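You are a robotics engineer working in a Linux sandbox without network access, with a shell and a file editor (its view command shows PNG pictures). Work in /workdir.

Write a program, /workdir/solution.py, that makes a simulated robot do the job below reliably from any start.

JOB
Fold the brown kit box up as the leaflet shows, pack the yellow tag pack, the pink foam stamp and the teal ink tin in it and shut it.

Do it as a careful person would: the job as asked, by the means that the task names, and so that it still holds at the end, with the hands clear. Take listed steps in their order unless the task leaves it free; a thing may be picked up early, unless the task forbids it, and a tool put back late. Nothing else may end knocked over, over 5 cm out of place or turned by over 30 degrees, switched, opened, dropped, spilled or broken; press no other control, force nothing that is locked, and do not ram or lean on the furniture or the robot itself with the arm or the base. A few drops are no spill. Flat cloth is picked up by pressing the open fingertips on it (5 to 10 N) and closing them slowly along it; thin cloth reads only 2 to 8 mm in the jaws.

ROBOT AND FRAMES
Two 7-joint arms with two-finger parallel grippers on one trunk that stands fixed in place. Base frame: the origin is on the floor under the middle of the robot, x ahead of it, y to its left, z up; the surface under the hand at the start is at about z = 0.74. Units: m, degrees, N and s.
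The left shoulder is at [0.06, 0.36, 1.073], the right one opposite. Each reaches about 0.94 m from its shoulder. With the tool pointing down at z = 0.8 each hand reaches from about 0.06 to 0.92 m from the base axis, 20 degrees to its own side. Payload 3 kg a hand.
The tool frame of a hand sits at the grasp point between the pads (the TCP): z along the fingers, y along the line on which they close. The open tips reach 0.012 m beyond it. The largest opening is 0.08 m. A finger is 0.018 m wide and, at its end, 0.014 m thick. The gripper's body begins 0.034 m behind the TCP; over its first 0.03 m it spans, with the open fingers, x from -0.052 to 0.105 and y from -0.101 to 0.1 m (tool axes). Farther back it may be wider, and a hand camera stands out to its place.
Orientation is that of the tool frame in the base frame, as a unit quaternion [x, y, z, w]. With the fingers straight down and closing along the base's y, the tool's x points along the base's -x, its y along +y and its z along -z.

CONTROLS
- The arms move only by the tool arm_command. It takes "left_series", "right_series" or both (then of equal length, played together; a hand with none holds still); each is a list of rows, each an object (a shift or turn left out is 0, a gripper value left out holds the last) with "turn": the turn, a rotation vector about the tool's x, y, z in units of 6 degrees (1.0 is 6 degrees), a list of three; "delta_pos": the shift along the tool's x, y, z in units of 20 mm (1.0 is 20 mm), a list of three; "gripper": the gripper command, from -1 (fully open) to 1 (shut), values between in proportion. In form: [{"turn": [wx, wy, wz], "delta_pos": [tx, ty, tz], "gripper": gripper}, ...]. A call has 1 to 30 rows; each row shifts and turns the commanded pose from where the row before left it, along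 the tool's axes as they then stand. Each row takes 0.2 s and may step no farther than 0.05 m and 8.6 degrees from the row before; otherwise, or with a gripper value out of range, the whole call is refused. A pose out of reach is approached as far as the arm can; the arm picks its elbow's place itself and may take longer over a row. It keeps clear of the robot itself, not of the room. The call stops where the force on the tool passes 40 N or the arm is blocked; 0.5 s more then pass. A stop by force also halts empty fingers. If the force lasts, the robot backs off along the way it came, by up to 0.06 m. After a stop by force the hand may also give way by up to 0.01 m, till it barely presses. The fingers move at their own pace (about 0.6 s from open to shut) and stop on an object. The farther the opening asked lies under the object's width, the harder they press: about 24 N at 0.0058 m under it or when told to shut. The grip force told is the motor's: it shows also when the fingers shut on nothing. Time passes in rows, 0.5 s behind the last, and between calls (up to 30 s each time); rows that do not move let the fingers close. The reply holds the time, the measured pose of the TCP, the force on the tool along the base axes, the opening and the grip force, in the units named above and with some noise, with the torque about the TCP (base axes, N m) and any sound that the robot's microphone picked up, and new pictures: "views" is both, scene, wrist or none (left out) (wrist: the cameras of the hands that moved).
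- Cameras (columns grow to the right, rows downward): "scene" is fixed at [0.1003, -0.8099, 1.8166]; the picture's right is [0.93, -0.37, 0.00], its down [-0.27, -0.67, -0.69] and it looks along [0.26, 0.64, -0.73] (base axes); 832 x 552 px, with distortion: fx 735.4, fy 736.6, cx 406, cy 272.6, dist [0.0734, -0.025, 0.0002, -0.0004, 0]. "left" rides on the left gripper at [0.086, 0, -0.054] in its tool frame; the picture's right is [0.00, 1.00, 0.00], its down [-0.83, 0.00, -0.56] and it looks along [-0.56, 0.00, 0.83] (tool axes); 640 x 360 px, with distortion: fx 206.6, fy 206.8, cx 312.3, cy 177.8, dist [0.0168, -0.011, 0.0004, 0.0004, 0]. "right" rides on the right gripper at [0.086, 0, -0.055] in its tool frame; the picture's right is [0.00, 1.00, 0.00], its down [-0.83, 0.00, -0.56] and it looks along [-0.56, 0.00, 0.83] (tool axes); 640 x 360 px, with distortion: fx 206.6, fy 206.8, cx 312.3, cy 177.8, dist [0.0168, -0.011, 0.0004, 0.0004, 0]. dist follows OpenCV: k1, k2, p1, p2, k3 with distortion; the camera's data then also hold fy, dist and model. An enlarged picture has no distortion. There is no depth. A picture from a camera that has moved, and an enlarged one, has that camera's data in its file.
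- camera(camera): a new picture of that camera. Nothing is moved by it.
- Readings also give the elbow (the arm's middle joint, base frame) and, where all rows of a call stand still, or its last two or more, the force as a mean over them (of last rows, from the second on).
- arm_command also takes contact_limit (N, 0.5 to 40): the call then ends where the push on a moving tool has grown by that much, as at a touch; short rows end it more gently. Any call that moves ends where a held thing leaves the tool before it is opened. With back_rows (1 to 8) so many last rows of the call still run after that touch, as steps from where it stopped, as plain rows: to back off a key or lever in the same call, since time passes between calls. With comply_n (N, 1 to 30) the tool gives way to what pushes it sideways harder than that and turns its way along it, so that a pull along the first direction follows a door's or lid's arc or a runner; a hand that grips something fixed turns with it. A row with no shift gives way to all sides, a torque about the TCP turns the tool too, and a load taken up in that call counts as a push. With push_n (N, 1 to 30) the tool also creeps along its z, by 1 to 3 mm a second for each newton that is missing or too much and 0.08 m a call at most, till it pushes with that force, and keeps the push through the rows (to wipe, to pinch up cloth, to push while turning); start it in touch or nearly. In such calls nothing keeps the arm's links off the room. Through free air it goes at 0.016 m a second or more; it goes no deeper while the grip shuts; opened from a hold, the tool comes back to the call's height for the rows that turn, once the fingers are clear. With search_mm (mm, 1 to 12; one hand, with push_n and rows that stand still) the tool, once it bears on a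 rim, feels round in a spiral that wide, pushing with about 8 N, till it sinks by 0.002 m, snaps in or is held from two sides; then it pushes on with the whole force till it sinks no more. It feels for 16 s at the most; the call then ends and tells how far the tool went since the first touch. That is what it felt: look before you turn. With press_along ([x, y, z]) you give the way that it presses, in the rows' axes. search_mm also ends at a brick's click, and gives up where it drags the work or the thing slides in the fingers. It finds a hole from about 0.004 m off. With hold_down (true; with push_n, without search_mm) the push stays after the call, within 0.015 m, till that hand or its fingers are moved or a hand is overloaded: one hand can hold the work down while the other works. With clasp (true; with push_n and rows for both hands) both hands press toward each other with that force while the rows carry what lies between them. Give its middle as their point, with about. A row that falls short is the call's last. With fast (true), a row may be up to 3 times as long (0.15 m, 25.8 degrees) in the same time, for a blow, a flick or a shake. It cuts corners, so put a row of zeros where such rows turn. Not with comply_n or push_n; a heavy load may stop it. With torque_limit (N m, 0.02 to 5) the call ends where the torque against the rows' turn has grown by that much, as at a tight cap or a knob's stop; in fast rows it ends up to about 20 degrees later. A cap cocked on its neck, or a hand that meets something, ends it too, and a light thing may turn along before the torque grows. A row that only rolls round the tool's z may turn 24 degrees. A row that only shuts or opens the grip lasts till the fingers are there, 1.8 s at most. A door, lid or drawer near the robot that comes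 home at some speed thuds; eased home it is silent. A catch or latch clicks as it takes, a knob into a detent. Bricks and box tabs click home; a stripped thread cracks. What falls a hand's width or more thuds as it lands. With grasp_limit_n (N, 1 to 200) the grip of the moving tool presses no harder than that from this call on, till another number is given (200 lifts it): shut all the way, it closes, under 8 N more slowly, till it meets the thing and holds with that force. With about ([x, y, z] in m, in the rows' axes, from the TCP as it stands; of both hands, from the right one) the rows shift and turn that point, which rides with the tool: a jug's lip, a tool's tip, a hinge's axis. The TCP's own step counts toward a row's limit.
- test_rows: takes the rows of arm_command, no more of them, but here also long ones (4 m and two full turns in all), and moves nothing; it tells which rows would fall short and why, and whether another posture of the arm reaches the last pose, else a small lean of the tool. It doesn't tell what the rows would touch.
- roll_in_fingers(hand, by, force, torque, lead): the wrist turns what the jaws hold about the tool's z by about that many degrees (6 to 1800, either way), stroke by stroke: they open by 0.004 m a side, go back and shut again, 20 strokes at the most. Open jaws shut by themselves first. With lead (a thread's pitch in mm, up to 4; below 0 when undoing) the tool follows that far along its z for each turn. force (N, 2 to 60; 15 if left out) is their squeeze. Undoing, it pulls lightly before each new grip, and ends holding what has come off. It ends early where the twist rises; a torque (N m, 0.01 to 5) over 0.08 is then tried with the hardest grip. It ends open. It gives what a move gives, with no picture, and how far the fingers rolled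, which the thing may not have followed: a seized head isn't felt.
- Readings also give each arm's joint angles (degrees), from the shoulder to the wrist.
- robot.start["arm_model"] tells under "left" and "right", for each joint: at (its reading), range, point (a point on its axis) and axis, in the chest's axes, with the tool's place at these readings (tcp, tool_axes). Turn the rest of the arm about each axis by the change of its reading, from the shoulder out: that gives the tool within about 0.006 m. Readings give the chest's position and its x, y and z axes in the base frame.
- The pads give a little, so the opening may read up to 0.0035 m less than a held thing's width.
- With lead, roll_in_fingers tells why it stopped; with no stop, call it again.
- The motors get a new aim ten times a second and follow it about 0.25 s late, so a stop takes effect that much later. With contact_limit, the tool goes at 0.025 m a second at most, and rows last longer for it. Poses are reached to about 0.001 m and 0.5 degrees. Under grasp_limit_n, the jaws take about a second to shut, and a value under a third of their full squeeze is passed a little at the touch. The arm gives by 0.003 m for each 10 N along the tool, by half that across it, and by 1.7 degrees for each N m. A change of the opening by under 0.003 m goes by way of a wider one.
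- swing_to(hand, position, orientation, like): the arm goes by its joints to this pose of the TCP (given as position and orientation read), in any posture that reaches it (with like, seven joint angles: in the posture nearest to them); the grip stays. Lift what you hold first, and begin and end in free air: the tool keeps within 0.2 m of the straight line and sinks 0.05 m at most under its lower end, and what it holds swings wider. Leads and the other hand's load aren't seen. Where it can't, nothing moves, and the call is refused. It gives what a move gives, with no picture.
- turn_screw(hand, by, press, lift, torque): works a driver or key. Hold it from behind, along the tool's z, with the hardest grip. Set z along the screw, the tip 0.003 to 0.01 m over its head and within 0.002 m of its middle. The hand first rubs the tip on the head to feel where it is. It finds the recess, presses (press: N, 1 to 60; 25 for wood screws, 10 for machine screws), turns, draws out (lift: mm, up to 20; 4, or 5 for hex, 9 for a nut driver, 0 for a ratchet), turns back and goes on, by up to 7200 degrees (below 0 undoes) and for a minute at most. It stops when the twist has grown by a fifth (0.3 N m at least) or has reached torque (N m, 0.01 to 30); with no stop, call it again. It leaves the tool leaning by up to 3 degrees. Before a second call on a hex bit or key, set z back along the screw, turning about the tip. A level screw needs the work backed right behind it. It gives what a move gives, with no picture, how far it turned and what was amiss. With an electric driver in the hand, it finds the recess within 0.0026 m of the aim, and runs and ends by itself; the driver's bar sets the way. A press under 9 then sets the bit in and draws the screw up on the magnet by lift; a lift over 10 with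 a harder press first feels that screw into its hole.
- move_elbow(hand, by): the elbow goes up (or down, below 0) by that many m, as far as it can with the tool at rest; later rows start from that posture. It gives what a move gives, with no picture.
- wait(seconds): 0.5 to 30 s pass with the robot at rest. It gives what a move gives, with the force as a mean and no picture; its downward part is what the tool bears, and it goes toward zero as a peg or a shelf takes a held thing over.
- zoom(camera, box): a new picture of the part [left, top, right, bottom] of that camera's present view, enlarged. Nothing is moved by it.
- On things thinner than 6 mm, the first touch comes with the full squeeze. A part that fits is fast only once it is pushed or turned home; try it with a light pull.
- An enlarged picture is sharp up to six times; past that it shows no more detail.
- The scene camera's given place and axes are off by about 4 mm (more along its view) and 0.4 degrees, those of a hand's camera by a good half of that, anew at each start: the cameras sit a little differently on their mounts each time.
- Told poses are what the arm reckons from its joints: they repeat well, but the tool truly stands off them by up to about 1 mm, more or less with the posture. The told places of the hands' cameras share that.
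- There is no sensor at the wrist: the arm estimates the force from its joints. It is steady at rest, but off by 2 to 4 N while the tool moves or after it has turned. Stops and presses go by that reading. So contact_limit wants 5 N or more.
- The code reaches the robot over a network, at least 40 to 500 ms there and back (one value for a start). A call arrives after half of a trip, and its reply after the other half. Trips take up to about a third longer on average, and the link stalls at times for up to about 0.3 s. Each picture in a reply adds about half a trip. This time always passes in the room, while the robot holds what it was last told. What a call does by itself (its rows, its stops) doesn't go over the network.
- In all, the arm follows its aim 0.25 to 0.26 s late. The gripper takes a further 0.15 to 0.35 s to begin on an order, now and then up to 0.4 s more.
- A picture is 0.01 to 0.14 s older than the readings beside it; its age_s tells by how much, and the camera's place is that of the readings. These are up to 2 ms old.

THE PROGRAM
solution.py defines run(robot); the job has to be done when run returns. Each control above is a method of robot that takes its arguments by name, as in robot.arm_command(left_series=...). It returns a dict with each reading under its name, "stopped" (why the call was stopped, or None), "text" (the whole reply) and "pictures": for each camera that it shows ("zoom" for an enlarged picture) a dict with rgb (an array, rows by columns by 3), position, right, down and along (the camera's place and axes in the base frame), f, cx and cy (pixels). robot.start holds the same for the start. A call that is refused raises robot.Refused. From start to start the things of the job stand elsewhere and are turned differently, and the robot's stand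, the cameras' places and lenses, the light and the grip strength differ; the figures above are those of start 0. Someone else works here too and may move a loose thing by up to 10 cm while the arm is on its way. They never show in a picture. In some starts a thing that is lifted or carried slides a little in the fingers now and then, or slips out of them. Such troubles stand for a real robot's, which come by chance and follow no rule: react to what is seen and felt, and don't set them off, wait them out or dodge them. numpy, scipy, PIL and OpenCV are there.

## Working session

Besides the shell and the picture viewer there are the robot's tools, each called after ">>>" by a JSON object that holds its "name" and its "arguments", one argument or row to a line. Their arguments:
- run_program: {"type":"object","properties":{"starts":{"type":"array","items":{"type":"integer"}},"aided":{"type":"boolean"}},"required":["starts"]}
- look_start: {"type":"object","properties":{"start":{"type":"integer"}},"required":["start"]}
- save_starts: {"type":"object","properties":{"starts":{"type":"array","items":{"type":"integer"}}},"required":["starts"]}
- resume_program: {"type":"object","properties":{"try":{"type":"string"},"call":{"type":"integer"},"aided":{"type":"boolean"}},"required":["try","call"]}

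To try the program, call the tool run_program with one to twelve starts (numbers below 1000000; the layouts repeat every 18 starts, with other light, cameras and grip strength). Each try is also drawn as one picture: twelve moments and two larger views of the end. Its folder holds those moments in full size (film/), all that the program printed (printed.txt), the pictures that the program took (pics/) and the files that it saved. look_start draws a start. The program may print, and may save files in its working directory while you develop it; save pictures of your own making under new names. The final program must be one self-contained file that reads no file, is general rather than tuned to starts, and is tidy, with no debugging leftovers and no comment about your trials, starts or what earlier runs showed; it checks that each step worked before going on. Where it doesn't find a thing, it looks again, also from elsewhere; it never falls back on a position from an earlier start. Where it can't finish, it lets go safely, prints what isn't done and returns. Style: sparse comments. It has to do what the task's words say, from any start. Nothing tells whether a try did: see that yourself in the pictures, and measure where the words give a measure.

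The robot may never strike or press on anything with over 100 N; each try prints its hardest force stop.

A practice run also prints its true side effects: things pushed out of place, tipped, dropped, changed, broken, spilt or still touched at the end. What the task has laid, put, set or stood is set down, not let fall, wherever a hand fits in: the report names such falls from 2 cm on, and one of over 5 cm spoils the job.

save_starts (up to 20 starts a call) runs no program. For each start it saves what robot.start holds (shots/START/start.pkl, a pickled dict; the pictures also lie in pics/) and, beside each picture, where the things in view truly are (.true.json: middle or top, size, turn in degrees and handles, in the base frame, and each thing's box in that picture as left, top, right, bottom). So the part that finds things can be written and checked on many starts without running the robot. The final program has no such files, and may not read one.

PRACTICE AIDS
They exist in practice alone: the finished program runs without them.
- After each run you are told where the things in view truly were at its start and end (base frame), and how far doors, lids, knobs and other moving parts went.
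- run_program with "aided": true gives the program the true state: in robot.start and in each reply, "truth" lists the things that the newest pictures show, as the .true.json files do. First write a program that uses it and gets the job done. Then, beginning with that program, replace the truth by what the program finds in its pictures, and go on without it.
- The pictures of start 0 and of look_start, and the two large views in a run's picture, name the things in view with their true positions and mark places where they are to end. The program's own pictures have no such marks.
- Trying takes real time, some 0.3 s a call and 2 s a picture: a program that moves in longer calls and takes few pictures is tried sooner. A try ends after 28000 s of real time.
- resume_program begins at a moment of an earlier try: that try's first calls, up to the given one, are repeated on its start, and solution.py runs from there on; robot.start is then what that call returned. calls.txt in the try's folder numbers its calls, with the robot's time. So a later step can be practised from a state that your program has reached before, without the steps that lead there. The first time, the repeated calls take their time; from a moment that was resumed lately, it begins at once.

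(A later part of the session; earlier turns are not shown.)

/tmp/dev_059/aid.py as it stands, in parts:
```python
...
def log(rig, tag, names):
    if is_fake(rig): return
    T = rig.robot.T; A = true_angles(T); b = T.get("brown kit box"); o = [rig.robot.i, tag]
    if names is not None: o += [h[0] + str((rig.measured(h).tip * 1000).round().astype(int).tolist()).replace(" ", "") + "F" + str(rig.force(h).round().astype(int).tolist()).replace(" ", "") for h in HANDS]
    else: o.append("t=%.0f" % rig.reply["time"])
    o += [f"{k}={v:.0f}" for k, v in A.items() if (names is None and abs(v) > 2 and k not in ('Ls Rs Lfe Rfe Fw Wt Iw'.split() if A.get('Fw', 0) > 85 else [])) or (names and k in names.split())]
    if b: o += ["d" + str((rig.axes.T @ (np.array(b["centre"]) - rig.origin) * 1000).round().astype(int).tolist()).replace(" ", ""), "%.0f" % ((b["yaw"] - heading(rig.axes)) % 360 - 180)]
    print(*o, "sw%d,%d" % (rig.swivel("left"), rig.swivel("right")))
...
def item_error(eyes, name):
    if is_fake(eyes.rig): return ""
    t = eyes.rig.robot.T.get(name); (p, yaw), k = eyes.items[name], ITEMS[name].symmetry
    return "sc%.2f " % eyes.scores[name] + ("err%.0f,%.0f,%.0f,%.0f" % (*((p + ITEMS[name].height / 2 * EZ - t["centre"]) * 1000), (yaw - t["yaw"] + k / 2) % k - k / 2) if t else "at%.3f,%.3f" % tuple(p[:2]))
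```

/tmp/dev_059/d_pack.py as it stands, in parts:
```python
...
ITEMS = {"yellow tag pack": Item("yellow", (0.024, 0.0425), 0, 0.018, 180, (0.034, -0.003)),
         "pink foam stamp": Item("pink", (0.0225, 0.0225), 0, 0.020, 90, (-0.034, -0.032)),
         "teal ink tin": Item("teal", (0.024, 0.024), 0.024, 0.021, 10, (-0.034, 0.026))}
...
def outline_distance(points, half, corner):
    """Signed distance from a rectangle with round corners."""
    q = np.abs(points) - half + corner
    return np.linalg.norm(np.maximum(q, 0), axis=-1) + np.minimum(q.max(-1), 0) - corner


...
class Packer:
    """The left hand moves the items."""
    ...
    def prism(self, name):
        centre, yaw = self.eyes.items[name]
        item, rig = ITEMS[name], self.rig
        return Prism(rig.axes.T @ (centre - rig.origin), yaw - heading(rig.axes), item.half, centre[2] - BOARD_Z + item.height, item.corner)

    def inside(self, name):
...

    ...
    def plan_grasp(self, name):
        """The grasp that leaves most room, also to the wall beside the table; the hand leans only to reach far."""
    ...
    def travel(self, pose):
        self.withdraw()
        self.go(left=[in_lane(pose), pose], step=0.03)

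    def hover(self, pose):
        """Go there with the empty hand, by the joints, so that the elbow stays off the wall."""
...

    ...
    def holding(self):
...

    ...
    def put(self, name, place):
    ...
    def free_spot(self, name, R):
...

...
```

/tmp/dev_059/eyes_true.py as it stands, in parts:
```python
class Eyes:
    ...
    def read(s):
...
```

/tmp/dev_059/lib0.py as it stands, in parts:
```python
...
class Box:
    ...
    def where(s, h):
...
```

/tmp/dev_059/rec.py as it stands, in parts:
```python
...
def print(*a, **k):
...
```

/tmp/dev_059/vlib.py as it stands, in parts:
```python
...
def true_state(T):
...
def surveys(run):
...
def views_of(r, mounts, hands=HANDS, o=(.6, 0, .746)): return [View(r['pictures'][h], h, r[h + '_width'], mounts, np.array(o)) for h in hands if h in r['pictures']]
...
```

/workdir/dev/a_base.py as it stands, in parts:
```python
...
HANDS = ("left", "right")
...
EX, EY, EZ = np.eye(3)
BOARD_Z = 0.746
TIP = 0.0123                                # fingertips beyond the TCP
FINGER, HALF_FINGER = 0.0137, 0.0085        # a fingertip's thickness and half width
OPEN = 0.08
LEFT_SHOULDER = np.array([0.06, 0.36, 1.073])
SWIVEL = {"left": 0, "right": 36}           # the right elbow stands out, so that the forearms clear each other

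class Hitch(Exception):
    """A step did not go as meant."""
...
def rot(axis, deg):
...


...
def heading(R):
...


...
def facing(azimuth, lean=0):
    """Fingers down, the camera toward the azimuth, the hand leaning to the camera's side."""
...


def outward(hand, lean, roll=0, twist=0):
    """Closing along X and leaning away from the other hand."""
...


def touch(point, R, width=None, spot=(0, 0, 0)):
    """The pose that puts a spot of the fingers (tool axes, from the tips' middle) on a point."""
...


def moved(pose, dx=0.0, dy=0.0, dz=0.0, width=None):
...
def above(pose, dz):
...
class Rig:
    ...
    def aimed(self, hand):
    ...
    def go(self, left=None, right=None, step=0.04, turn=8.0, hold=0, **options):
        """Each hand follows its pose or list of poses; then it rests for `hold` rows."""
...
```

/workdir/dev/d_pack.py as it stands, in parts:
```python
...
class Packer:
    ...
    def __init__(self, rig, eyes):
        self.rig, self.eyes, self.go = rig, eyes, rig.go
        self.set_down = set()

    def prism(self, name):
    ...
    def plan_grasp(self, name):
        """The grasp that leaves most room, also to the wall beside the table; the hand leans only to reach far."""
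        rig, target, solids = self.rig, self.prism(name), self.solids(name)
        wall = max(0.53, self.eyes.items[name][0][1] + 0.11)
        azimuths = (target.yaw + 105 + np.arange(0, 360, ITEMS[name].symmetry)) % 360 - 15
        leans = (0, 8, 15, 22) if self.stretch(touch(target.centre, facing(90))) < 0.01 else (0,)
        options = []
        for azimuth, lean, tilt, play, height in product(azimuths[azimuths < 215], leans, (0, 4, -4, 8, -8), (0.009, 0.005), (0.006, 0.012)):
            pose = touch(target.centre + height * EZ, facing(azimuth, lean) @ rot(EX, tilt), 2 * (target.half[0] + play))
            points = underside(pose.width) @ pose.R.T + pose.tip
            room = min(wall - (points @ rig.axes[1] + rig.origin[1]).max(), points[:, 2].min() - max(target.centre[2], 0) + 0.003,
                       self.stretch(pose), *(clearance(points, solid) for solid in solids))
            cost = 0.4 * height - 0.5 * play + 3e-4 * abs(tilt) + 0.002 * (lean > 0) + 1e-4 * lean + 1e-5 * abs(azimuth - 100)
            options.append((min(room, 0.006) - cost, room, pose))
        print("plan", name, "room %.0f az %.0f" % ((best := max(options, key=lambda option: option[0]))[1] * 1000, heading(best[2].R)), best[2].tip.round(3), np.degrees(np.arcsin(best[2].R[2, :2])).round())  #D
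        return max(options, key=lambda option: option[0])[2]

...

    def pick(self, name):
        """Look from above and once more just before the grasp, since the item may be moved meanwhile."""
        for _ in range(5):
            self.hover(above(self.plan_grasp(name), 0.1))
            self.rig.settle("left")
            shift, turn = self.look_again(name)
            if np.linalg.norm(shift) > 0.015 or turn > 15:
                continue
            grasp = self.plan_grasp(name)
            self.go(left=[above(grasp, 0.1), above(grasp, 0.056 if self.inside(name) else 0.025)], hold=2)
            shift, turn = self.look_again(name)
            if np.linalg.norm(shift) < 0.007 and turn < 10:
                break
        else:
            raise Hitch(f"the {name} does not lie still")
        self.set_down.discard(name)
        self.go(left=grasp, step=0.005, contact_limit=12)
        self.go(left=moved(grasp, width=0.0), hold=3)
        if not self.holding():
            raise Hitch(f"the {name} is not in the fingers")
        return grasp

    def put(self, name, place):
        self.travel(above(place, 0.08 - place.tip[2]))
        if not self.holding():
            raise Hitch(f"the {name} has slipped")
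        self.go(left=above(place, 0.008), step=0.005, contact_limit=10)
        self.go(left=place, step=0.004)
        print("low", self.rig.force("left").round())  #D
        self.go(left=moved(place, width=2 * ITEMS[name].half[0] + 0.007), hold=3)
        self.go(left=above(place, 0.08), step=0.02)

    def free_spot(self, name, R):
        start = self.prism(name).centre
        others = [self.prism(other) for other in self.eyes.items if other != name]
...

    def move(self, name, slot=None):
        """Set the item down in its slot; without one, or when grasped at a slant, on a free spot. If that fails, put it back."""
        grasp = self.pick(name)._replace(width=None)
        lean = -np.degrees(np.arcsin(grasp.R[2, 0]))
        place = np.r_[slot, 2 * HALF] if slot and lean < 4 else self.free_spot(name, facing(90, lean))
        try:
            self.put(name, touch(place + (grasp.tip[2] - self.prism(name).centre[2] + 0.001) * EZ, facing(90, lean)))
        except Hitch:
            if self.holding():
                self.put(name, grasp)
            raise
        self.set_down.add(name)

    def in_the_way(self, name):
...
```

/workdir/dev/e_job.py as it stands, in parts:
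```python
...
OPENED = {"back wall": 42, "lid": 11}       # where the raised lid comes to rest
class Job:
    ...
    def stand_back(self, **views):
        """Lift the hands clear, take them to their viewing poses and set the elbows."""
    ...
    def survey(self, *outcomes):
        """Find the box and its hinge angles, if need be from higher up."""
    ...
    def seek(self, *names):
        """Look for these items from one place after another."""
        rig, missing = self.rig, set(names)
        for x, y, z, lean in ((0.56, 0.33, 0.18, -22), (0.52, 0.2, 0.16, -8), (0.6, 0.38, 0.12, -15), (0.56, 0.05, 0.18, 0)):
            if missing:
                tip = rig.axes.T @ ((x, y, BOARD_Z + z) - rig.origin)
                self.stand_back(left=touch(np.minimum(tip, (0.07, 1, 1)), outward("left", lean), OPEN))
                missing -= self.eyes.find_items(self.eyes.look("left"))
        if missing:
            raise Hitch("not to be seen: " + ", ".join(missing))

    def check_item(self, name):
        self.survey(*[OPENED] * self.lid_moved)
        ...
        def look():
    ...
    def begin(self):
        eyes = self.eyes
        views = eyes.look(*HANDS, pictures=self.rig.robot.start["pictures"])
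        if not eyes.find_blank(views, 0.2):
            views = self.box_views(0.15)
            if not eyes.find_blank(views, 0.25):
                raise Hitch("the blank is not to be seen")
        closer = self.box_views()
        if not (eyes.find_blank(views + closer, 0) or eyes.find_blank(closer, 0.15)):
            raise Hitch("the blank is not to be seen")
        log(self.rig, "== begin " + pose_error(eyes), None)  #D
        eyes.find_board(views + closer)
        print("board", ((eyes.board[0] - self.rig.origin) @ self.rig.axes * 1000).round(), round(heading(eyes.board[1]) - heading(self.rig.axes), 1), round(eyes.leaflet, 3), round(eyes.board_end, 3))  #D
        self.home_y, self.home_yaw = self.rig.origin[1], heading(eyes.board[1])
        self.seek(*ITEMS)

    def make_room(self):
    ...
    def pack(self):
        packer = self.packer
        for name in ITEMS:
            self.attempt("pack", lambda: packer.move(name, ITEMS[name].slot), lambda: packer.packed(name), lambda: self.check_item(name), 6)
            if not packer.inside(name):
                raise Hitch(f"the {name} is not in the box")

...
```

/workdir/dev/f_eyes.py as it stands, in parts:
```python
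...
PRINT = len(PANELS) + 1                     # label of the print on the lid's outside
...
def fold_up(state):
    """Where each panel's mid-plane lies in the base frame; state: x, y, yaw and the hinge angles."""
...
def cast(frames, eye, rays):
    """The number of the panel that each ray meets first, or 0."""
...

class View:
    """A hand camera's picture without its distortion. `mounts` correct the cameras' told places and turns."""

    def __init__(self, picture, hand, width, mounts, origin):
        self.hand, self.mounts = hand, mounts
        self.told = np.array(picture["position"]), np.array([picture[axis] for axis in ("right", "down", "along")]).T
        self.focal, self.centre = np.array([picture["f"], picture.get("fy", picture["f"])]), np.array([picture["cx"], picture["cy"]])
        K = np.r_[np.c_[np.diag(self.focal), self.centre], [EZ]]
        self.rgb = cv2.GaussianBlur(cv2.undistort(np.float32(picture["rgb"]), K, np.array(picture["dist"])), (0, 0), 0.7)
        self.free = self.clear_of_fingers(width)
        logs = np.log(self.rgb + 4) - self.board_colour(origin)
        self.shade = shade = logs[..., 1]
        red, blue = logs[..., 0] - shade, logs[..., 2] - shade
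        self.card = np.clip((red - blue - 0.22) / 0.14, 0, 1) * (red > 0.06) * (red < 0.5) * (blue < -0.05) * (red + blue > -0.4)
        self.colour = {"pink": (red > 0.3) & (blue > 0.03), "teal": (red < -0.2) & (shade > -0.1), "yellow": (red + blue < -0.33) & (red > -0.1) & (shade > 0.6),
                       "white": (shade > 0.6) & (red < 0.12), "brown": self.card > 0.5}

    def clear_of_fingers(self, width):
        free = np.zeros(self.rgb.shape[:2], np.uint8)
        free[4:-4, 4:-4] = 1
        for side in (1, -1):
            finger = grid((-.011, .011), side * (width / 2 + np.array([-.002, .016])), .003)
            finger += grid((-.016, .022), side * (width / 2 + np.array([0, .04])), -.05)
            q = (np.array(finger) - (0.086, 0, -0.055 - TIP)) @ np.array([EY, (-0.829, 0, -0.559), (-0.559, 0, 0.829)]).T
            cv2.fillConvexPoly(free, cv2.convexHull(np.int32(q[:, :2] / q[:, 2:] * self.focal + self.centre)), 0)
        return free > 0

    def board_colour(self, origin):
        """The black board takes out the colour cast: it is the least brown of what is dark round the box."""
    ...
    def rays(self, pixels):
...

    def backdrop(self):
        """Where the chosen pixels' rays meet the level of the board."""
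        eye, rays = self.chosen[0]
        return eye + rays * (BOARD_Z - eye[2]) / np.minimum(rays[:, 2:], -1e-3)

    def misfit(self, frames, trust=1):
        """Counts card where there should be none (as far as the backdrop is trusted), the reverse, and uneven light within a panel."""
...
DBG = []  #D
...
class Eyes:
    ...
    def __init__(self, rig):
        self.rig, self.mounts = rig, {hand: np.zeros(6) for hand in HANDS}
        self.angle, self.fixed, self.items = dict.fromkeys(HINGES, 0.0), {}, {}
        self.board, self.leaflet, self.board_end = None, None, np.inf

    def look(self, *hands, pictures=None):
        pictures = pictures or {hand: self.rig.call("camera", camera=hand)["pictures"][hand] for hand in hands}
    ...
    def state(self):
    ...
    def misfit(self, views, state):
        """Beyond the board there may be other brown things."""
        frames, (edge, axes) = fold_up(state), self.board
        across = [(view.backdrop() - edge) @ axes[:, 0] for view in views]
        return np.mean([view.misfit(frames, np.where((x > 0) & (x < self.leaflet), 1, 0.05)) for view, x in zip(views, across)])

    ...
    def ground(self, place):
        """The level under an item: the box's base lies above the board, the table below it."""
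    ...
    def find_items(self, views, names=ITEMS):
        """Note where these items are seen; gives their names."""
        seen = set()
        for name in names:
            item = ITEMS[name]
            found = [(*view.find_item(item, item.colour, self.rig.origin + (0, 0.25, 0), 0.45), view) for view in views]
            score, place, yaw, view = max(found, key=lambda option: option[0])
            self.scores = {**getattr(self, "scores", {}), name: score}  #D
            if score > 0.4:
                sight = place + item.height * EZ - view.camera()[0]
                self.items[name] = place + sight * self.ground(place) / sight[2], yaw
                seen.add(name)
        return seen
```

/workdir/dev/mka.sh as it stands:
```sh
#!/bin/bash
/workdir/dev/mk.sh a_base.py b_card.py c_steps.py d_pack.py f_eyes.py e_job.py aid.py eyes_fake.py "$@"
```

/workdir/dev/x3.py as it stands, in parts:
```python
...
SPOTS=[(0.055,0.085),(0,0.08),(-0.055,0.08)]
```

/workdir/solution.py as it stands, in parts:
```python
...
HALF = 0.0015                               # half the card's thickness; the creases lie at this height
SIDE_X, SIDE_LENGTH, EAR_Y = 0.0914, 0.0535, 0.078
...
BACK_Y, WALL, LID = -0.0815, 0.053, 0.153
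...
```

View /tmp/ends.png

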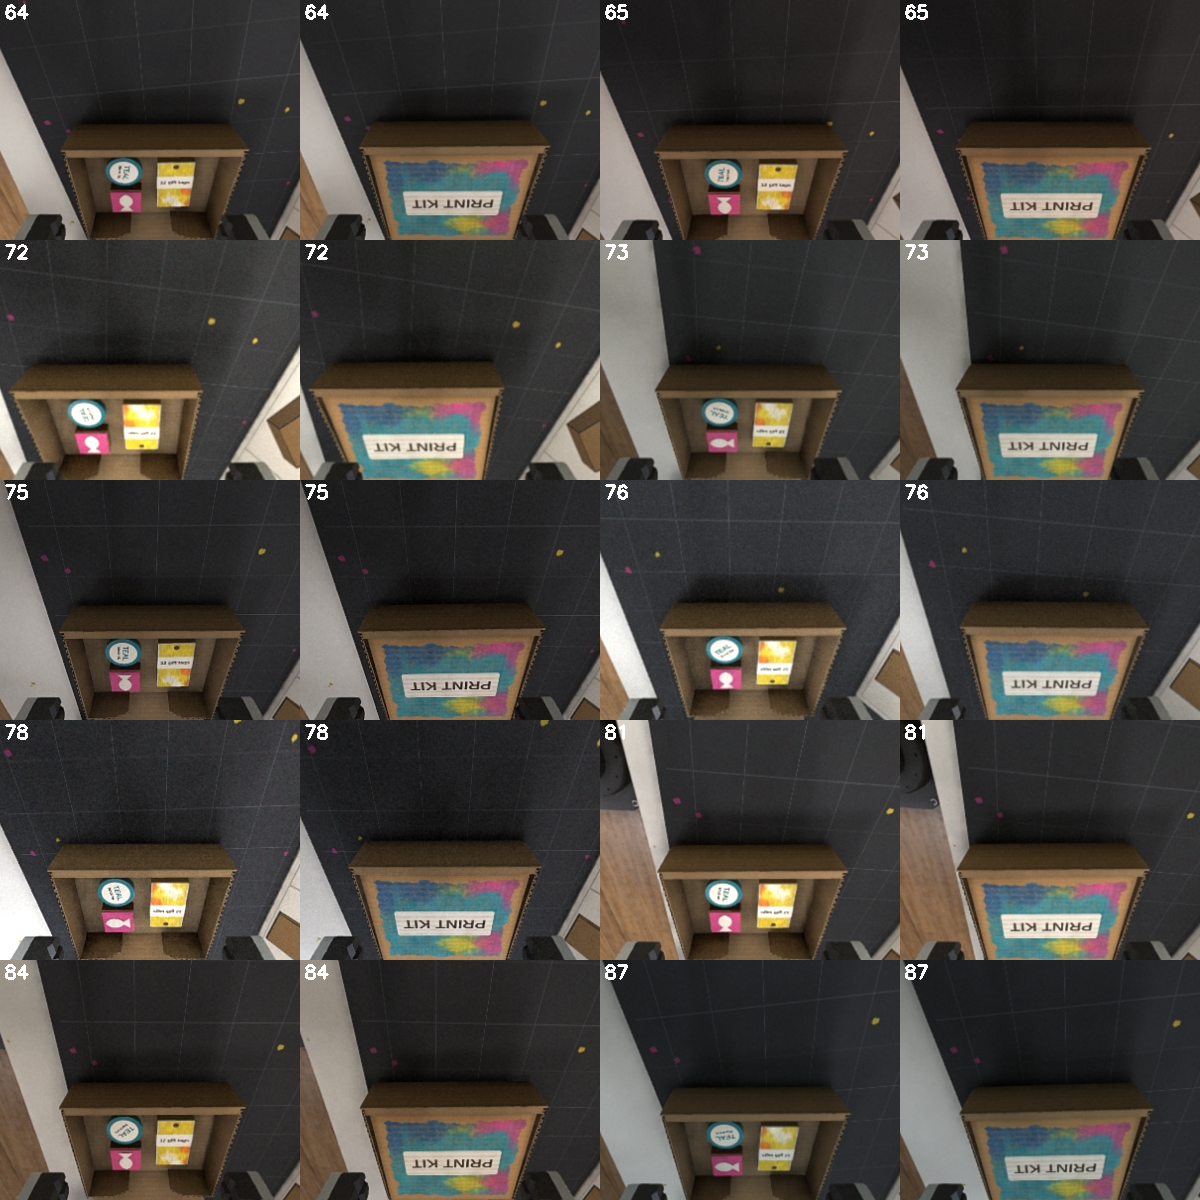

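```bash
cd /workdir/dev; cat x2.py; head -5 x3.py; cat ch.py pv.py vlib.py; python3 sl.py '0[4-6]*' 2>&1 | tail -30
```

```text
def _drops(self):
    P, rig = self.packer, self.rig
    for name, (x, y) in zip(ITEMS, SPOTS):
        self.check_item(name)
        grasp = P.pick(name)._replace(width=None)
        if abs(x) > 1:
            x, y = P.prism(list(ITEMS)[int(abs(x)) - 2]).centre[:2] + (0.005, y)
            P.withdraw(); rig.go(left=touch((x, y, 0.08), facing(90)), step=0.03); rig.go(left=moved(rig.aimed("left"), width=0.07), hold=5)
        else:
            P.travel(touch((x, y + 0.06, 0.08), facing(90)))
            rig.go(left=[touch((x, y, 0.08), facing(90)), touch((x, y - 0.09, 0.08), facing(90), 0.07)], step=0.0301, hold=3)
        rig.go(left=above(rig.aimed("left"), 0.05))
    self.box_views()
    self.stand_back(left=touch((0, 0.2, 0.12), outward("left", 0), OPEN)); self.eyes.look("left")
    for name in ITEMS:
        t = rig.robot.T[name]; print("DROP", name, ((np.array(t["centre"]) - rig.origin) @ rig.axes * 1000).round(), t["yaw"], t["tilt"])
    raise SystemError("done")
Job.pack = _drops

def _drops(self):
    P, rig = self.packer, self.rig
    for name, (x, y) in zip(ITEMS, SPOTS):
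        self.check_item(name)
from vlib import *
ims=[]
for a in sys.argv[1:]:
    run,c=a.split(':'); i,tag,r,T=[s for s in surveys(run) if s[0]==int(c)][0]; o=np.r_[true_state(T)[:2],.746]
    v=views_of(r,{h:np.zeros(6) for h in HANDS},o=o)[0]
    L=np.log(v.rgb+4)-v.board_colour(o); red,blue=L[...,0]-L[...,1],L[...,2]-L[...,1]
    c=np.int32(v.project(np.mean([T[k]['centre'] for k in ITEMS],0))); x0,y0=np.clip(c[0]-110,0,420),np.clip(c[1]-60,0,240)
    cr=lambda im: cv2.resize(np.uint8(np.clip(im,0,255))[y0:y0+120,x0:x0+220],None,fx=2.5,fy=2.5,interpolation=cv2.INTER_CUBIC)
    g=lambda im,lo,hi: cv2.applyColorMap(np.uint8(np.clip((im-lo)/(hi-lo)*255,0,255)),cv2.COLORMAP_TURBO)[...,::-1]
    ims+=[cr(v.rgb*1.5),cr(g(red,-.1,.6)),cr(g(blue,-.7,.1))]
    for k in list(ITEMS)+['base']:
        p=np.array(T[k]['centre'])+(0,0,.01) if k in T else o+(0,-.03,.003); u,w=np.int32(v.project(p)); print(k[:4],*['%.2f'%im[w-2:w+3,u-2:u+3].mean() for im in (red,blue,v.shade)],end=' | ')
    print()
save(ims,3)
from vlib import *
ims=[]
for a in sys.argv[1:]:
    run,c=a.split(':'); i,tag,r,T=[s for s in surveys(run) if s[0]==int(c)][0]; o=np.r_[true_state(T)[:2],.746]
    v=views_of(r,{h:np.zeros(6) for h in HANDS},o=o)[0]; print(a,np.exp(v.board_colour(o))-4,{k[0]:T[k]['centre'] for k in ITEMS})
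    m=np.zeros_like(v.rgb)
    for k,c in (('white',(200,200,200)),('brown',(150,100,40)),('pink',(255,0,200)),('teal',(0,200,200)),('yellow',(255,255,0))): m[v.colour[k]]=c
    ims+=[v.rgb.clip(0,255).astype(np.uint8),(m*(.5+.5*v.free[...,None])).astype(np.uint8)]
save(ims,2)
"""vision bench helpers"""
import os, sys, pickle, json, glob, time
from recs import load, unpack
src = "".join(open('/workdir/dev/' + f).read() for f in ("a_base.py", "b_card.py", "c_steps.py", "d_pack.py", "f_eyes.py", "aid.py"))
exec(compile(src, "all", "exec"))
def true_state(T):
    A = true_angles(T); b = T['brown kit box']; st = np.array([*b['centre'][:2], (b['yaw'] % 360) - 180] + [A.get(MINE[h], 0) for h in HINGES], float)
    name = {v: k for k, v in SHORT.items()}; ref = {}
    for i, h in enumerate(HINGES):
        t = T.get('brown kit box ' + name[MINE[h]]); p = PANELS[h]
        if t is None or 'ear' in h or 'wing' in h: continue
        ref[i + 1] = (p.outward * p.crease, np.array(t['pivot']))
    def err(x):
        F = fold_up(np.r_[x, st[3:]]); return np.concatenate([(F[k][0] @ a + F[k][1] - b_)[:2] for k, (a, b_) in ref.items()] + [x[:2] - st[:2], [(x[2] - st[2]) * .001]])
    st[:3] = least_squares(err, st[:3]).x
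    return st
def surveys(run):
    E = load(run); out = []; T = {}; R = {}
    for i, (n, kw, r, tag) in enumerate(E):
        R.update(r)
        for t in r.get('truth') or []: T[t['name']] = t
        if r.get('pictures'): out.append((i, tag, unpack(dict(R)), dict(T)))
    return out
def views_of(r, mounts, hands=HANDS, o=(.6, 0, .746)): return [View(r['pictures'][h], h, r[h + '_width'], mounts, np.array(o)) for h in hands if h in r['pictures']]
def draw(view, state, match=None, z=2):
    im = cv2.resize(view.rgb.clip(0, 255).astype(np.uint8), None, fx=z, fy=z, interpolation=cv2.INTER_CUBIC); F = fold_up(state)
    im[cv2.resize(view.free.astype(np.uint8), None, fx=z, fy=z) == 0] //= 2
    P = lambda p: tuple(np.int32((np.array(p) + .5) * z * 16 - 8).tolist())
    for part, (R, t) in zip(PANELS.values(), F):
        uv = view.project(np.pad(part.outline, ((0, 0), (0, 1))) @ R.T + t).clip(-3000, 3000)
        for a, b in zip(uv, np.roll(uv, -1, 0)): cv2.line(im, P(a), P(b), (0, 160, 255), 1, cv2.LINE_AA, 4)
    if match is not None and len(match[0]):
        index, points, across, target, _, w = match; Rs, ts = map(np.array, zip(*F)); px = view.project(np.einsum("nij,nj->ni", Rs[index], points) + ts[index])
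        e = target - (px * across).sum(1)
        for p, a, d, ww in zip(px, across, e, w): cv2.circle(im, P(p + a * d * (ww > 0)), 24, (255, 255, 0) if ww == 0 else (0, 255, 0) if abs(d) < 1.2 else (255, 0, 0), -1, cv2.LINE_AA, 4)
    return im
def save(ims, cols=1, path='/tmp/s.png'):
    ims = list(ims) + [ims[0] * 0] * (-len(ims) % cols)
    cv2.imwrite(path, np.vstack([np.hstack(ims[i:i + cols]) for i in range(0, len(ims), cols)])[..., ::-1])
def shot(n):
    S = pickle.load(open(f'/workdir/shots/{n}/start.pkl', 'rb')); T = {}
    for f in glob.glob(f'/workdir/shots/{n}/pics/*.true.json'):
        for t in json.load(open(f))['things']: T[t['name']] = t
    return S, T
FLAT = np.r_[.02, .02, 5, np.full(14, .5)]

class R0:
    def __init__(s): s.origin = np.array([.62, 0, BOARD_Z]); s.axes = np.eye(3)
051_start16 209 pack row 3 (left hand): th tip z 77 yellow [12. 40.] z9 0 y0.22 rows 7
051_start7 190 pack row 4 (left hand): th tip z 70 yellow [ 2. -1.] z9 0 y0.37 rows 4
054_start0 12 park row 4 (left hand): th tip z 80 pink f [ 1. -1.] z10 0 y0.19 rows 4
054_start0 280 pack row 9 (left hand): th tip z 80 yellow [ 44. 120.] z9 0 y0.12 rows 14
055_start16 279 pack row 10 (left hand): t tip z 80 yellow [ -5. 123.] z9 0 y0.03 rows 13
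059_start26 302 pack row 4 (left hand): th tip z 80 pink f [-3.  1.] z10 0 y0.27 rows 4
059_start30 23 park row 12 (left hand): t tip z 29 yellow [-1. -1.] z9 0 y0.22 rows 13
061_start40 276 pack row 4 (left hand): th tip z 80 pink f [-3.  1.] z10 0 y0.36 rows 4
061_start40 317 pack row 4 (left hand): th tip z 80 teal i [ 2. -0.] z10 0 y0.48 rows 4
061_start52 309 pack row 4 (left hand): th tip z 80 pink f [-1. -7.] z8 10 y0.45 rows 4
061_start52 354 pack row 10 (left hand): t tip z 81 teal i [ -9. 143.] z10 0 y0.21 rows 19
062_start54 307 pack row 9 (left hand): th tip z 79 yellow [  41. -102.] z12 0 y0.03 rows 14
062_start55 257 pack row 15 (left hand): t tip z 80 yellow [ -5. 123.] z9 0 y-0.07 rows 15
062_start58 297 pack row 11 (left hand): t tip z 80 teal i [  2. 124.] z10 0 y0.22 rows 20
064_start57 263 back wall> row 3 (left hand): th tip z 82 yellow [35.  2.] z9 0 y0.28 rows 3
```

```bash
cd /workdir/dev; grep DROP ../runs/06[345]_start57/log.txt; python3 ch.py 063_start57:315 063_start57:319 065_start57:313 2>&1 | tail
```

```text
../runs/063_start57/log.txt:DROP yellow tag pack [60. 41. 39.] 10.0 45
../runs/063_start57/log.txt:DROP pink foam stamp [-0. 16. 13.] 93.0 180
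../runs/063_start57/log.txt:DROP teal ink tin [-54.  23.  13.] 116.0 180
../runs/065_start57/log.txt:DROP yellow tag pack [57. 27. 12.] 3.0 0
../runs/065_start57/log.txt:DROP pink foam stamp [-1. 18. 13.] 93.0 180
../runs/065_start57/log.txt:DROP teal ink tin [-64.  20.  27.] -13.0 85
yell 0.05 -0.27 1.35 | pink 0.26 -0.38 1.04 | teal -0.04 0.05 1.31 | base 0.19 -0.31 0.90 | 
yell 0.07 -0.33 1.29 | pink 0.27 -0.40 1.07 | teal -0.03 0.04 1.24 | base 0.26 -0.37 1.04 | 
yell 0.03 -0.13 1.48 | pink 0.26 -0.37 1.03 | teal -0.00 -0.02 1.01 | base 0.17 -0.29 0.89 | 
```

View /tmp/s.png

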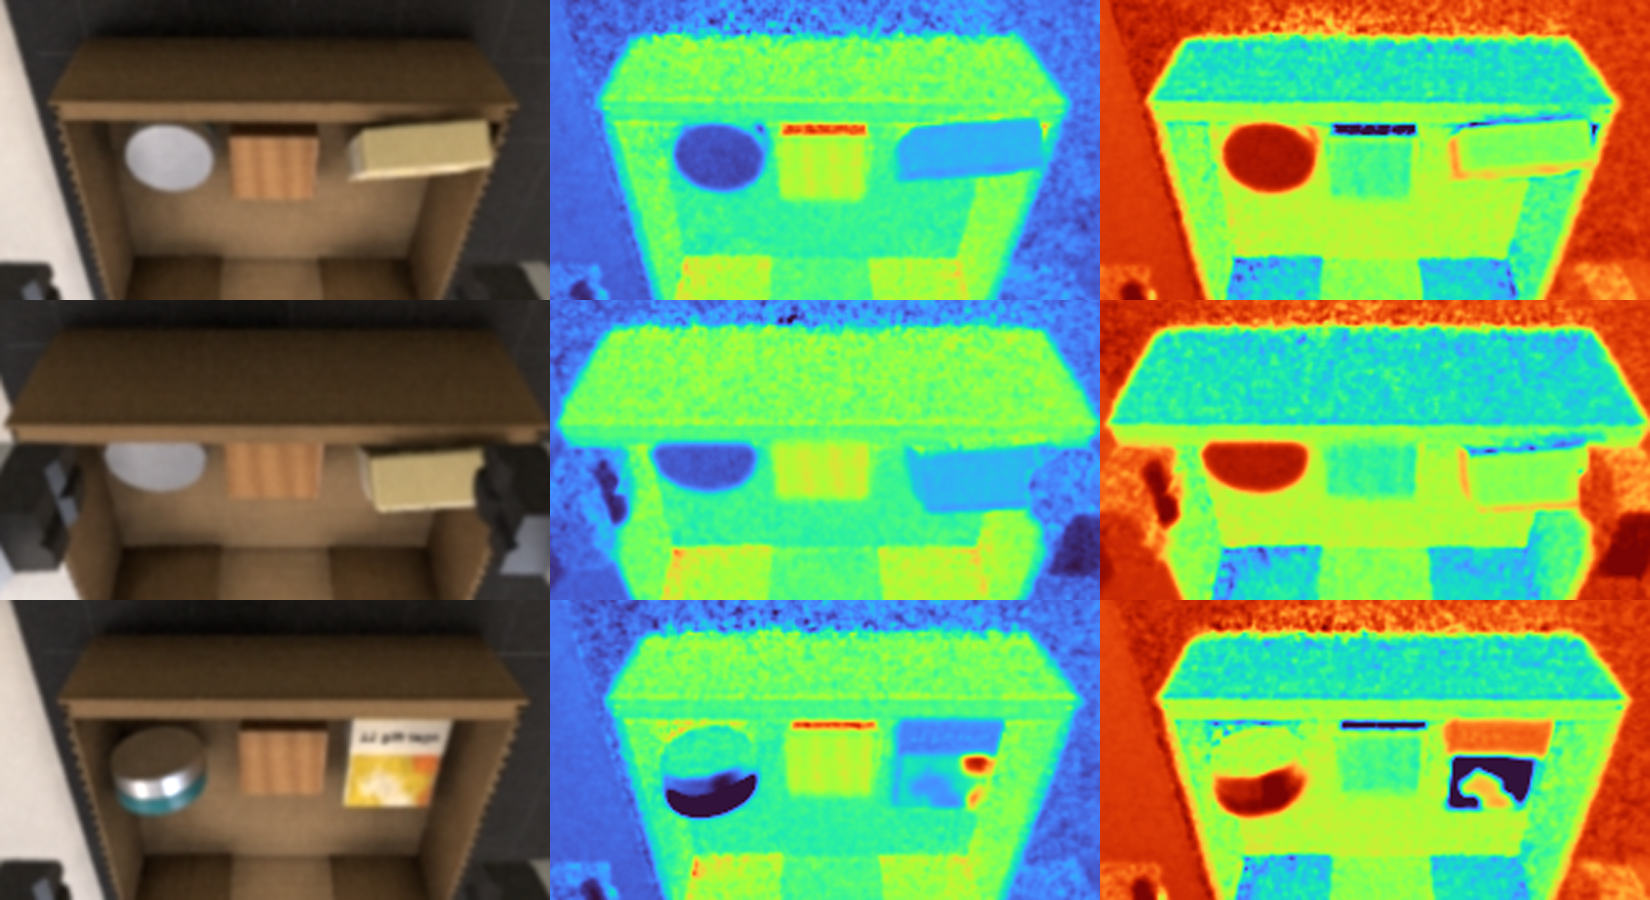

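```bash
cd /workdir/dev; cat > cs.py <<'EOF'
from vlib import *
for d in sorted(glob.glob('/workdir/runs/06[12]_*')):
    run = os.path.basename(d); S = [s for s in surveys(run) if s[1] == 'back wall>' and 'left' in s[2]['pictures']]
    if not S: continue
    i, tag, r, T = S[0]; st = true_state(T); o = np.r_[st[:2], .746]
    v = views_of(r, {h: np.zeros(6) for h in HANDS}, ('left',), o=o)[0]
    L = np.log(cv2.blur(v.rgb, (3, 3)) + 4) - v.board_colour(o); red, blue, sh = L[..., 0] - L[..., 1], L[..., 2] - L[..., 1], L[..., 1]
    vv, uu = np.nonzero(v.free); lab = np.zeros(v.free.shape, np.uint8); lab[vv, uu] = cast(fold_up(st), *v.rays(np.c_[uu, vv]))
    base = cv2.erode(np.uint8(lab == 1), np.ones((3, 3))) > 0; card = cv2.erode(np.uint8((lab > 0) & (lab < PRINT)), np.ones((7, 7))) > 0
    r0, b0, s0 = (np.median(x[base]) for x in (red, blue, sh)); P = lambda x, q: np.percentile(x[card], q)
    f = red - blue + .4 * sh; f0 = np.median(f[card])
    print(run[4:], 'base %.2f %.2f %.2f | red1%% %.2f | f base %.2f card %.2f 1%% %+.2f 90%% %+.2f 99%% %+.2f' % (r0, b0, s0, P(red, 1), np.median(f[base]), f0, P(f, 1) - f0, P(f, 90) - f0, P(f, 99) - f0))
EOF
OMP_NUM_THREADS=1 python3 cs.py
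```

```text
start40 base 0.18 -0.28 0.93 | red1% 0.17 | f base 0.84 card 0.81 1% -0.23 90% +0.06 99% +0.08
start42 base 0.17 -0.27 0.73 | red1% 0.04 | f base 0.74 card 0.74 1% -0.31 90% +0.07 99% +0.08
start43 base 0.18 -0.28 0.84 | red1% 0.17 | f base 0.80 card 0.76 1% -0.21 90% +0.06 99% +0.08
start45 base 0.18 -0.29 0.73 | red1% 0.04 | f base 0.76 card 0.73 1% -0.32 90% +0.06 99% +0.09
start48 base 0.18 -0.29 0.81 | red1% 0.01 | f base 0.80 card 0.74 1% -0.36 90% +0.08 99% +0.10
start49 base 0.19 -0.29 0.96 | red1% 0.01 | f base 0.87 card 0.81 1% -0.39 90% +0.08 99% +0.10
start52 base 0.18 -0.30 0.74 | red1% 0.02 | f base 0.77 card 0.74 1% -0.30 90% +0.07 99% +0.10
start53 base 0.18 -0.29 0.85 | red1% 0.03 | f base 0.81 card 0.74 1% -0.37 90% +0.09 99% +0.12
start54 base 0.18 -0.29 0.88 | red1% 0.02 | f base 0.82 card 0.83 1% -0.39 90% +0.08 99% +0.10
start55 base 0.17 -0.28 0.74 | red1% 0.01 | f base 0.74 card 0.73 1% -0.36 90% +0.06 99% +0.08
start56 base 0.18 -0.27 1.08 | red1% 0.03 | f base 0.88 card 0.87 1% -0.36 90% +0.06 99% +0.08
start57 base 0.17 -0.28 0.88 | red1% 0.02 | f base 0.80 card 0.77 1% -0.34 90% +0.06 99% +0.08
start58 base 0.17 -0.28 0.88 | red1% 0.15 | f base 0.80 card 0.77 1% -0.23 90% +0.06 99% +0.08
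start59 base 0.19 -0.29 0.81 | red1% 0.17 | f base 0.81 card 0.77 1% -0.25 90% +0.06 99% +0.09
start60 base 0.19 -0.29 0.90 | red1% 0.03 | f base 0.84 card 0.79 1% -0.32 90% +0.08 99% +0.10
start61 base 0.18 -0.29 0.85 | red1% 0.01 | f base 0.81 card 0.77 1% -0.35 90% +0.07 99% +0.09
start62 base 0.18 -0.30 0.77 | red1% 0.16 | f base 0.79 card 0.75 1% -0.21 90% +0.06 99% +0.09
start68 base 0.19 -0.30 0.79 | red1% 0.04 | f base 0.80 card 0.76 1% -0.35 90% +0.07 99% +0.10
```

```bash
cd /workdir/dev; rm -rf /tmp/dev_066; mkdir /tmp/dev_066; cp [a-f]_*.py /tmp/dev_066/; python3 - <<'EOF'
def sub(f, a, b):
    s = open(f).read(); assert s.count(a) == 1, (f, a, s.count(a)); open(f, "w").write(s.replace(a, b))
sub("f_eyes.py", '''        self.card = np.clip(''', '''        self.warmth = red - blue + 0.4 * shade      # about the same for lit and shaded card
        self.card = np.clip(''')
sub("f_eyes.py", '''        self.colour = {"pink": (red > 0.3) & (blue > 0.03), "teal": (red < -0.2) & (shade > -0.1), "yellow": (red + blue < -0.33) & (red > -0.1) & (shade > 0.6),
                       "white": (shade > 0.6) & (red < 0.12), "brown": self.card > 0.5}''',
'''        self.colour = {"pink": (red > 0.3) & (blue > 0.03), "teal": (red < -0.2) & (shade > -0.1),
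                       "yellow": (red + blue < -0.33) & (red > -0.1) & (shade > 0.6), "white": (shade > 0.6) & (red < 0.12)}''')
sub("f_eyes.py", '''    def backdrop(self):
        """Where the chosen pixels' rays meet the level of the board."""
        eye, rays = self.chosen[0]
        return eye + rays * (BOARD_Z - eye[2]) / np.minimum(rays[:, 2:], -1e-3)

''', '')
sub("f_eyes.py", '''class View:''', '''def meet_level(eye, rays, height=0.0):
    return eye + rays * (BOARD_Z + height - eye[2]) / np.minimum(rays[:, 2:], -1e-3)


class View:''')
sub("f_eyes.py", "(view.backdrop() - edge)", "(meet_level(*view.chosen[0]) - edge)")
sub("f_eyes.py", '''        self.board, self.leaflet, self.board_end = None, None, np.inf
''', '''        self.board, self.leaflet, self.board_end = None, None, np.inf
        self.fallen = {}                    # items known only by their outline, and its symmetry
''')
sub("f_eyes.py", '''                seen.add(name)
        return seen
''', '''                self.fallen.pop(name, None)
                seen.add(name)
        return seen

    def find_fallen(self, view, name):
        """Note where an item lies on whatever face, in a view from straight above: it is neither board nor card nor another item."""
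        item, (edge, axes) = ITEMS[name], self.board
        others = [other for other in ITEMS if other != name]
        self.find_items([view], others)
        at = np.nonzero(view.free)
        rays = view.rays(np.c_[at[::-1]])
        spots, on_box, warmth = meet_level(*rays, 0.018), cast(fold_up(self.state()), *rays) > 0, view.warmth[at]
        odd = np.where(on_box, view.colour["white"][at] | (warmth > np.median(np.r_[warmth[on_box], 0.8]) + 0.17), view.shade[at] > 0.5)
        for other in others:
            place, yaw = self.items[other]
            odd &= outline_distance(((spots - place) @ rot(EZ, yaw))[:, :2], ITEMS[other].half, ITEMS[other].corner) > 0.005
        x, y, _ = ((spots - edge) @ axes).T
        within = (x > 0.01) & (x < self.leaflet - 0.02) & (y < self.board_end - 0.01) & ((spots - self.rig.origin) @ self.rig.axes[:, 1] > BACK_Y)
        mask = np.zeros(view.free.shape, np.uint8)
        mask[at] = (odd | view.colour[item.colour][at]) & within
        mask = cv2.morphologyEx(cv2.morphologyEx(mask, cv2.MORPH_OPEN, np.ones((4, 4))), cv2.MORPH_CLOSE, np.ones((7, 7)))
        DBG[:] = [mask]  #D
        outlines = [np.float32(meet_level(*view.rays(contour[:, 0]), 0.018)[:, :2])
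                    for contour in cv2.findContours(mask, cv2.RETR_EXTERNAL, cv2.CHAIN_APPROX_SIMPLE)[0]]
        if max(map(cv2.contourArea, outlines), default=0) < 0.02 ** 2:
            return False
        middle, sides, yaw = cv2.minAreaRect(1000 * max(outlines, key=cv2.contourArea))
        place, off = np.r_[np.divide(middle, 1000), BOARD_Z], abs(np.divide(sides, 1000) - 2 * item.half[0])
        self.items[name] = place + self.ground(place) * EZ, yaw + 90 * off.argmin()
        self.fallen[name] = item.symmetry if off.max() < 0.008 else 180
        print("fallen", np.round(sides), item_error(self, name))  #D
        return True
''')
sub("d_pack.py", '''        self.set_down = set()
''', '''        self.set_down, self.misses = set(), 0
''')
sub("d_pack.py", "np.arange(0, 360, ITEMS[name].symmetry)) % 360 - 15", "np.arange(0, 360, self.eyes.fallen.get(name, ITEMS[name].symmetry))) % 360 - 15")
sub("d_pack.py", '''    def pick(self, name):
        """Look from above and once more just before the grasp, since the item may be moved meanwhile."""
''', '''    def reach(self, name):
        """Look from above and once more just before the grasp, since the item may be moved meanwhile."""
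''')
sub("d_pack.py", '''            if np.linalg.norm(shift) < 0.007 and turn < 10:
                break
        else:
            raise Hitch(f"the {name} does not lie still")
        self.set_down.discard(name)
        self.go(left=grasp, step=0.005, contact_limit=12)
        self.go(left=moved(grasp, width=0.0), hold=3)
        if not self.holding():
            raise Hitch(f"the {name} is not in the fingers")
        return grasp
''', '''            if np.linalg.norm(shift) < 0.007 and turn < 10:
                self.go(left=grasp, step=0.005, contact_limit=12)
                return
        raise Hitch(f"the {name} does not lie still")

    def lower(self, pose):
        """Down to the pose, or till the first touch."""
        with suppress(Hitch):
            self.go(left=pose, step=0.005, contact_limit=8)

    def pick(self, name):
        self.set_down.discard(name)
        if name in self.eyes.fallen:
            grasp = self.plan_grasp(name)
            self.hover(above(grasp, 0.1))
            self.lower(grasp)
        else:
            self.reach(name)
        self.go(left=moved(self.rig.aimed("left"), width=0.0), hold=3)
        if not self.holding():
            raise Hitch(f"the {name} is not in the fingers")
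        return self.rig.aimed("left")
''')
sub("d_pack.py", '''    def move(self, name, slot=None):
        """Set the item down in its slot; without one, or when grasped at a slant, on a free spot. If that fails, put it back."""
        grasp = self.pick(name)._replace(width=None)
        lean = -np.degrees(np.arcsin(grasp.R[2, 0]))
        place = np.r_[slot, 2 * HALF] if slot and lean < 4 else self.free_spot(name, facing(90, lean))
        try:
            self.put(name, touch(place + (grasp.tip[2] - self.prism(name).centre[2] + 0.001) * EZ, facing(90, lean)))
        except Hitch:
            if self.holding():
                self.put(name, grasp)
            raise
        self.set_down.add(name)
''', '''    def lay_flat(self, name):
        """An item that stood on its edge or leant on the front wall comes to lie flat when it is set down at a slant."""
        R = facing(90, 31 if self.inside(name) else -31)
        place = touch(self.free_spot(name, R) + 0.016 * EZ, R)
        self.go(left=above(self.pick(name), 0.09), step=0.01)
        self.travel(above(place, 0.1))
        self.lower(place)
        self.go(left=moved(self.rig.aimed("left"), width=0.07), hold=5)
        self.go(left=above(self.rig.aimed("left"), 0.08), step=0.02)

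    def transfer(self, name, slot):
        """Set the item down in its slot; without one, or when grasped at a slant, on a free spot. If that fails, put it back."""
        grasp = self.pick(name)
        lean = -np.degrees(np.arcsin(grasp.R[2, 0]))
        place = np.r_[slot, 2 * HALF] if slot and lean < 4 else self.free_spot(name, facing(90, lean))
        try:
            self.put(name, touch(place + (grasp.tip[2] - self.prism(name).centre[2] + 0.001) * EZ, facing(90, lean)))
        except Hitch:
            if self.holding():
                self.put(name, grasp)
            raise

    def move(self, name, slot=None):
        self.misses += 1
        if name in self.eyes.fallen and name not in self.set_down:
            self.lay_flat(name)
        else:
            self.transfer(name, slot)
        self.set_down.add(name)
        self.misses = 0
''')
sub("e_job.py", '''        """Look for these items from one place after another."""''', '''        """Look for these items from one place after another; tells whether all were seen."""''')
sub("e_job.py", '''        if missing:
            raise Hitch("not to be seen: " + ", ".join(missing))

    def check_item(self, name):
        self.survey(*[OPENED] * self.lid_moved)
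        if name not in self.eyes.find_items(self.views[:1]):
            self.seek(name)
''', '''        return not missing

    def seek_fallen(self, name):
        """Look straight down along the board, and again from right above what is found."""
        def found(x, y):
            camera = np.clip((x, y, 0.21), (-0.07, 0.04, 0), (0.06, 0.42, 1))
            self.stand_back(left=touch(camera, outward("left", -10), OPEN, CAMERA))
            return self.eyes.find_fallen(*self.eyes.look("left"), name)
        return any(found(0, y) and all(found(*self.packer.prism(name).centre[:2]) for _ in range(2)) for y in (EAR_Y, 0.23, 0.38))

    def check_item(self, name):
        """An item that is not recognised, or that keeps being missed, may have fallen on another face."""
        self.survey(*[OPENED] * self.lid_moved)
        seen = name in self.eyes.find_items(self.views[:1]) or name not in self.eyes.fallen and self.seek(name)
        if not seen or self.packer.misses > 1:
            if not (self.seek_fallen(name) or self.seek(name)):
                raise Hitch(f"the {name} is not to be seen")
''')
sub("e_job.py", '''        self.seek(*ITEMS)
''', '''        if not self.seek(*ITEMS):
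            raise Hitch("not all the items are to be seen")
''')
sub("e_job.py", "lambda: self.check_item(name), 6)", "lambda: self.check_item(name), 8)")
sub("a_base.py", '''OPEN = 0.08
''', '''OPEN = 0.08
CAMERA = (0.086, 0, -0.055 - TIP)           # in tool axes from the fingertips
''')
sub("f_eyes.py", "(np.array(finger) - (0.086, 0, -0.055 - TIP))", "(np.array(finger) - CAMERA)")
EOF
cat > x2.py <<'EOF'

_put = Packer.put
def _dropping_put(self, name, place):
    """practice only: let each item go once on its way over the front wall"""
    if name not in SPOTS or place.tip[1] > 0.07: return _put(self, name, place)
    rig, (x, y, dy) = self.rig, SPOTS.pop(name)
    self.travel(touch((x, y + 0.06, 0.08), facing(90)))
    rig.go(left=[touch((x, y, 0.08), facing(90)), touch((x, y - dy, 0.08), facing(90), 0.07)], step=0.0301, hold=3)
    rig.go(left=above(rig.aimed("left"), 0.03)._replace(width=0.0), hold=3)
    raise Hitch("DROPPED " + name)
Packer.put = _dropping_put
_check = Job.check_item
def _check2(self, name):
    try: _check(self, name)
    finally:
        rig = self.rig; t = rig.robot.T[name]; print("TRUE", name, ((np.array(t["centre"]) - rig.origin) @ rig.axes * 1000).round(), round(t["yaw"] - heading(rig.axes)), t["tilt"])
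Job.check_item = _check2
EOF
grep -n SPOTS x3.py | tail -2; cat > xd.sh <<'EOF'
#!/bin/bash
# xd.sh FROM 'x,y,dy' 'x,y,dy' 'x,y,dy'
cd /workdir/dev; (cat x2.py; echo "SPOTS = {k: v for k, v in zip(ITEMS, [($2), ($3), ($4)]) if v}") > x3.py; FROM=$1 ./mka.sh x3.py
EOF
chmod +x xd.sh; grep -h "SPOTS =" ../runs/06[345]_start57/solution.py
```

```text
4:    for name, (x, y) in zip(ITEMS, SPOTS):
20:SPOTS=[(0.055,0.085),(0,0.08),(-0.055,0.08)]
```

```bash
cd /workdir/dev; ./xd.sh 062_start57 '0.03,0.085,0.09' '0,0.08,0.09' '-0.01,0.08,0.09' && echo ok
```

```text
ok
```

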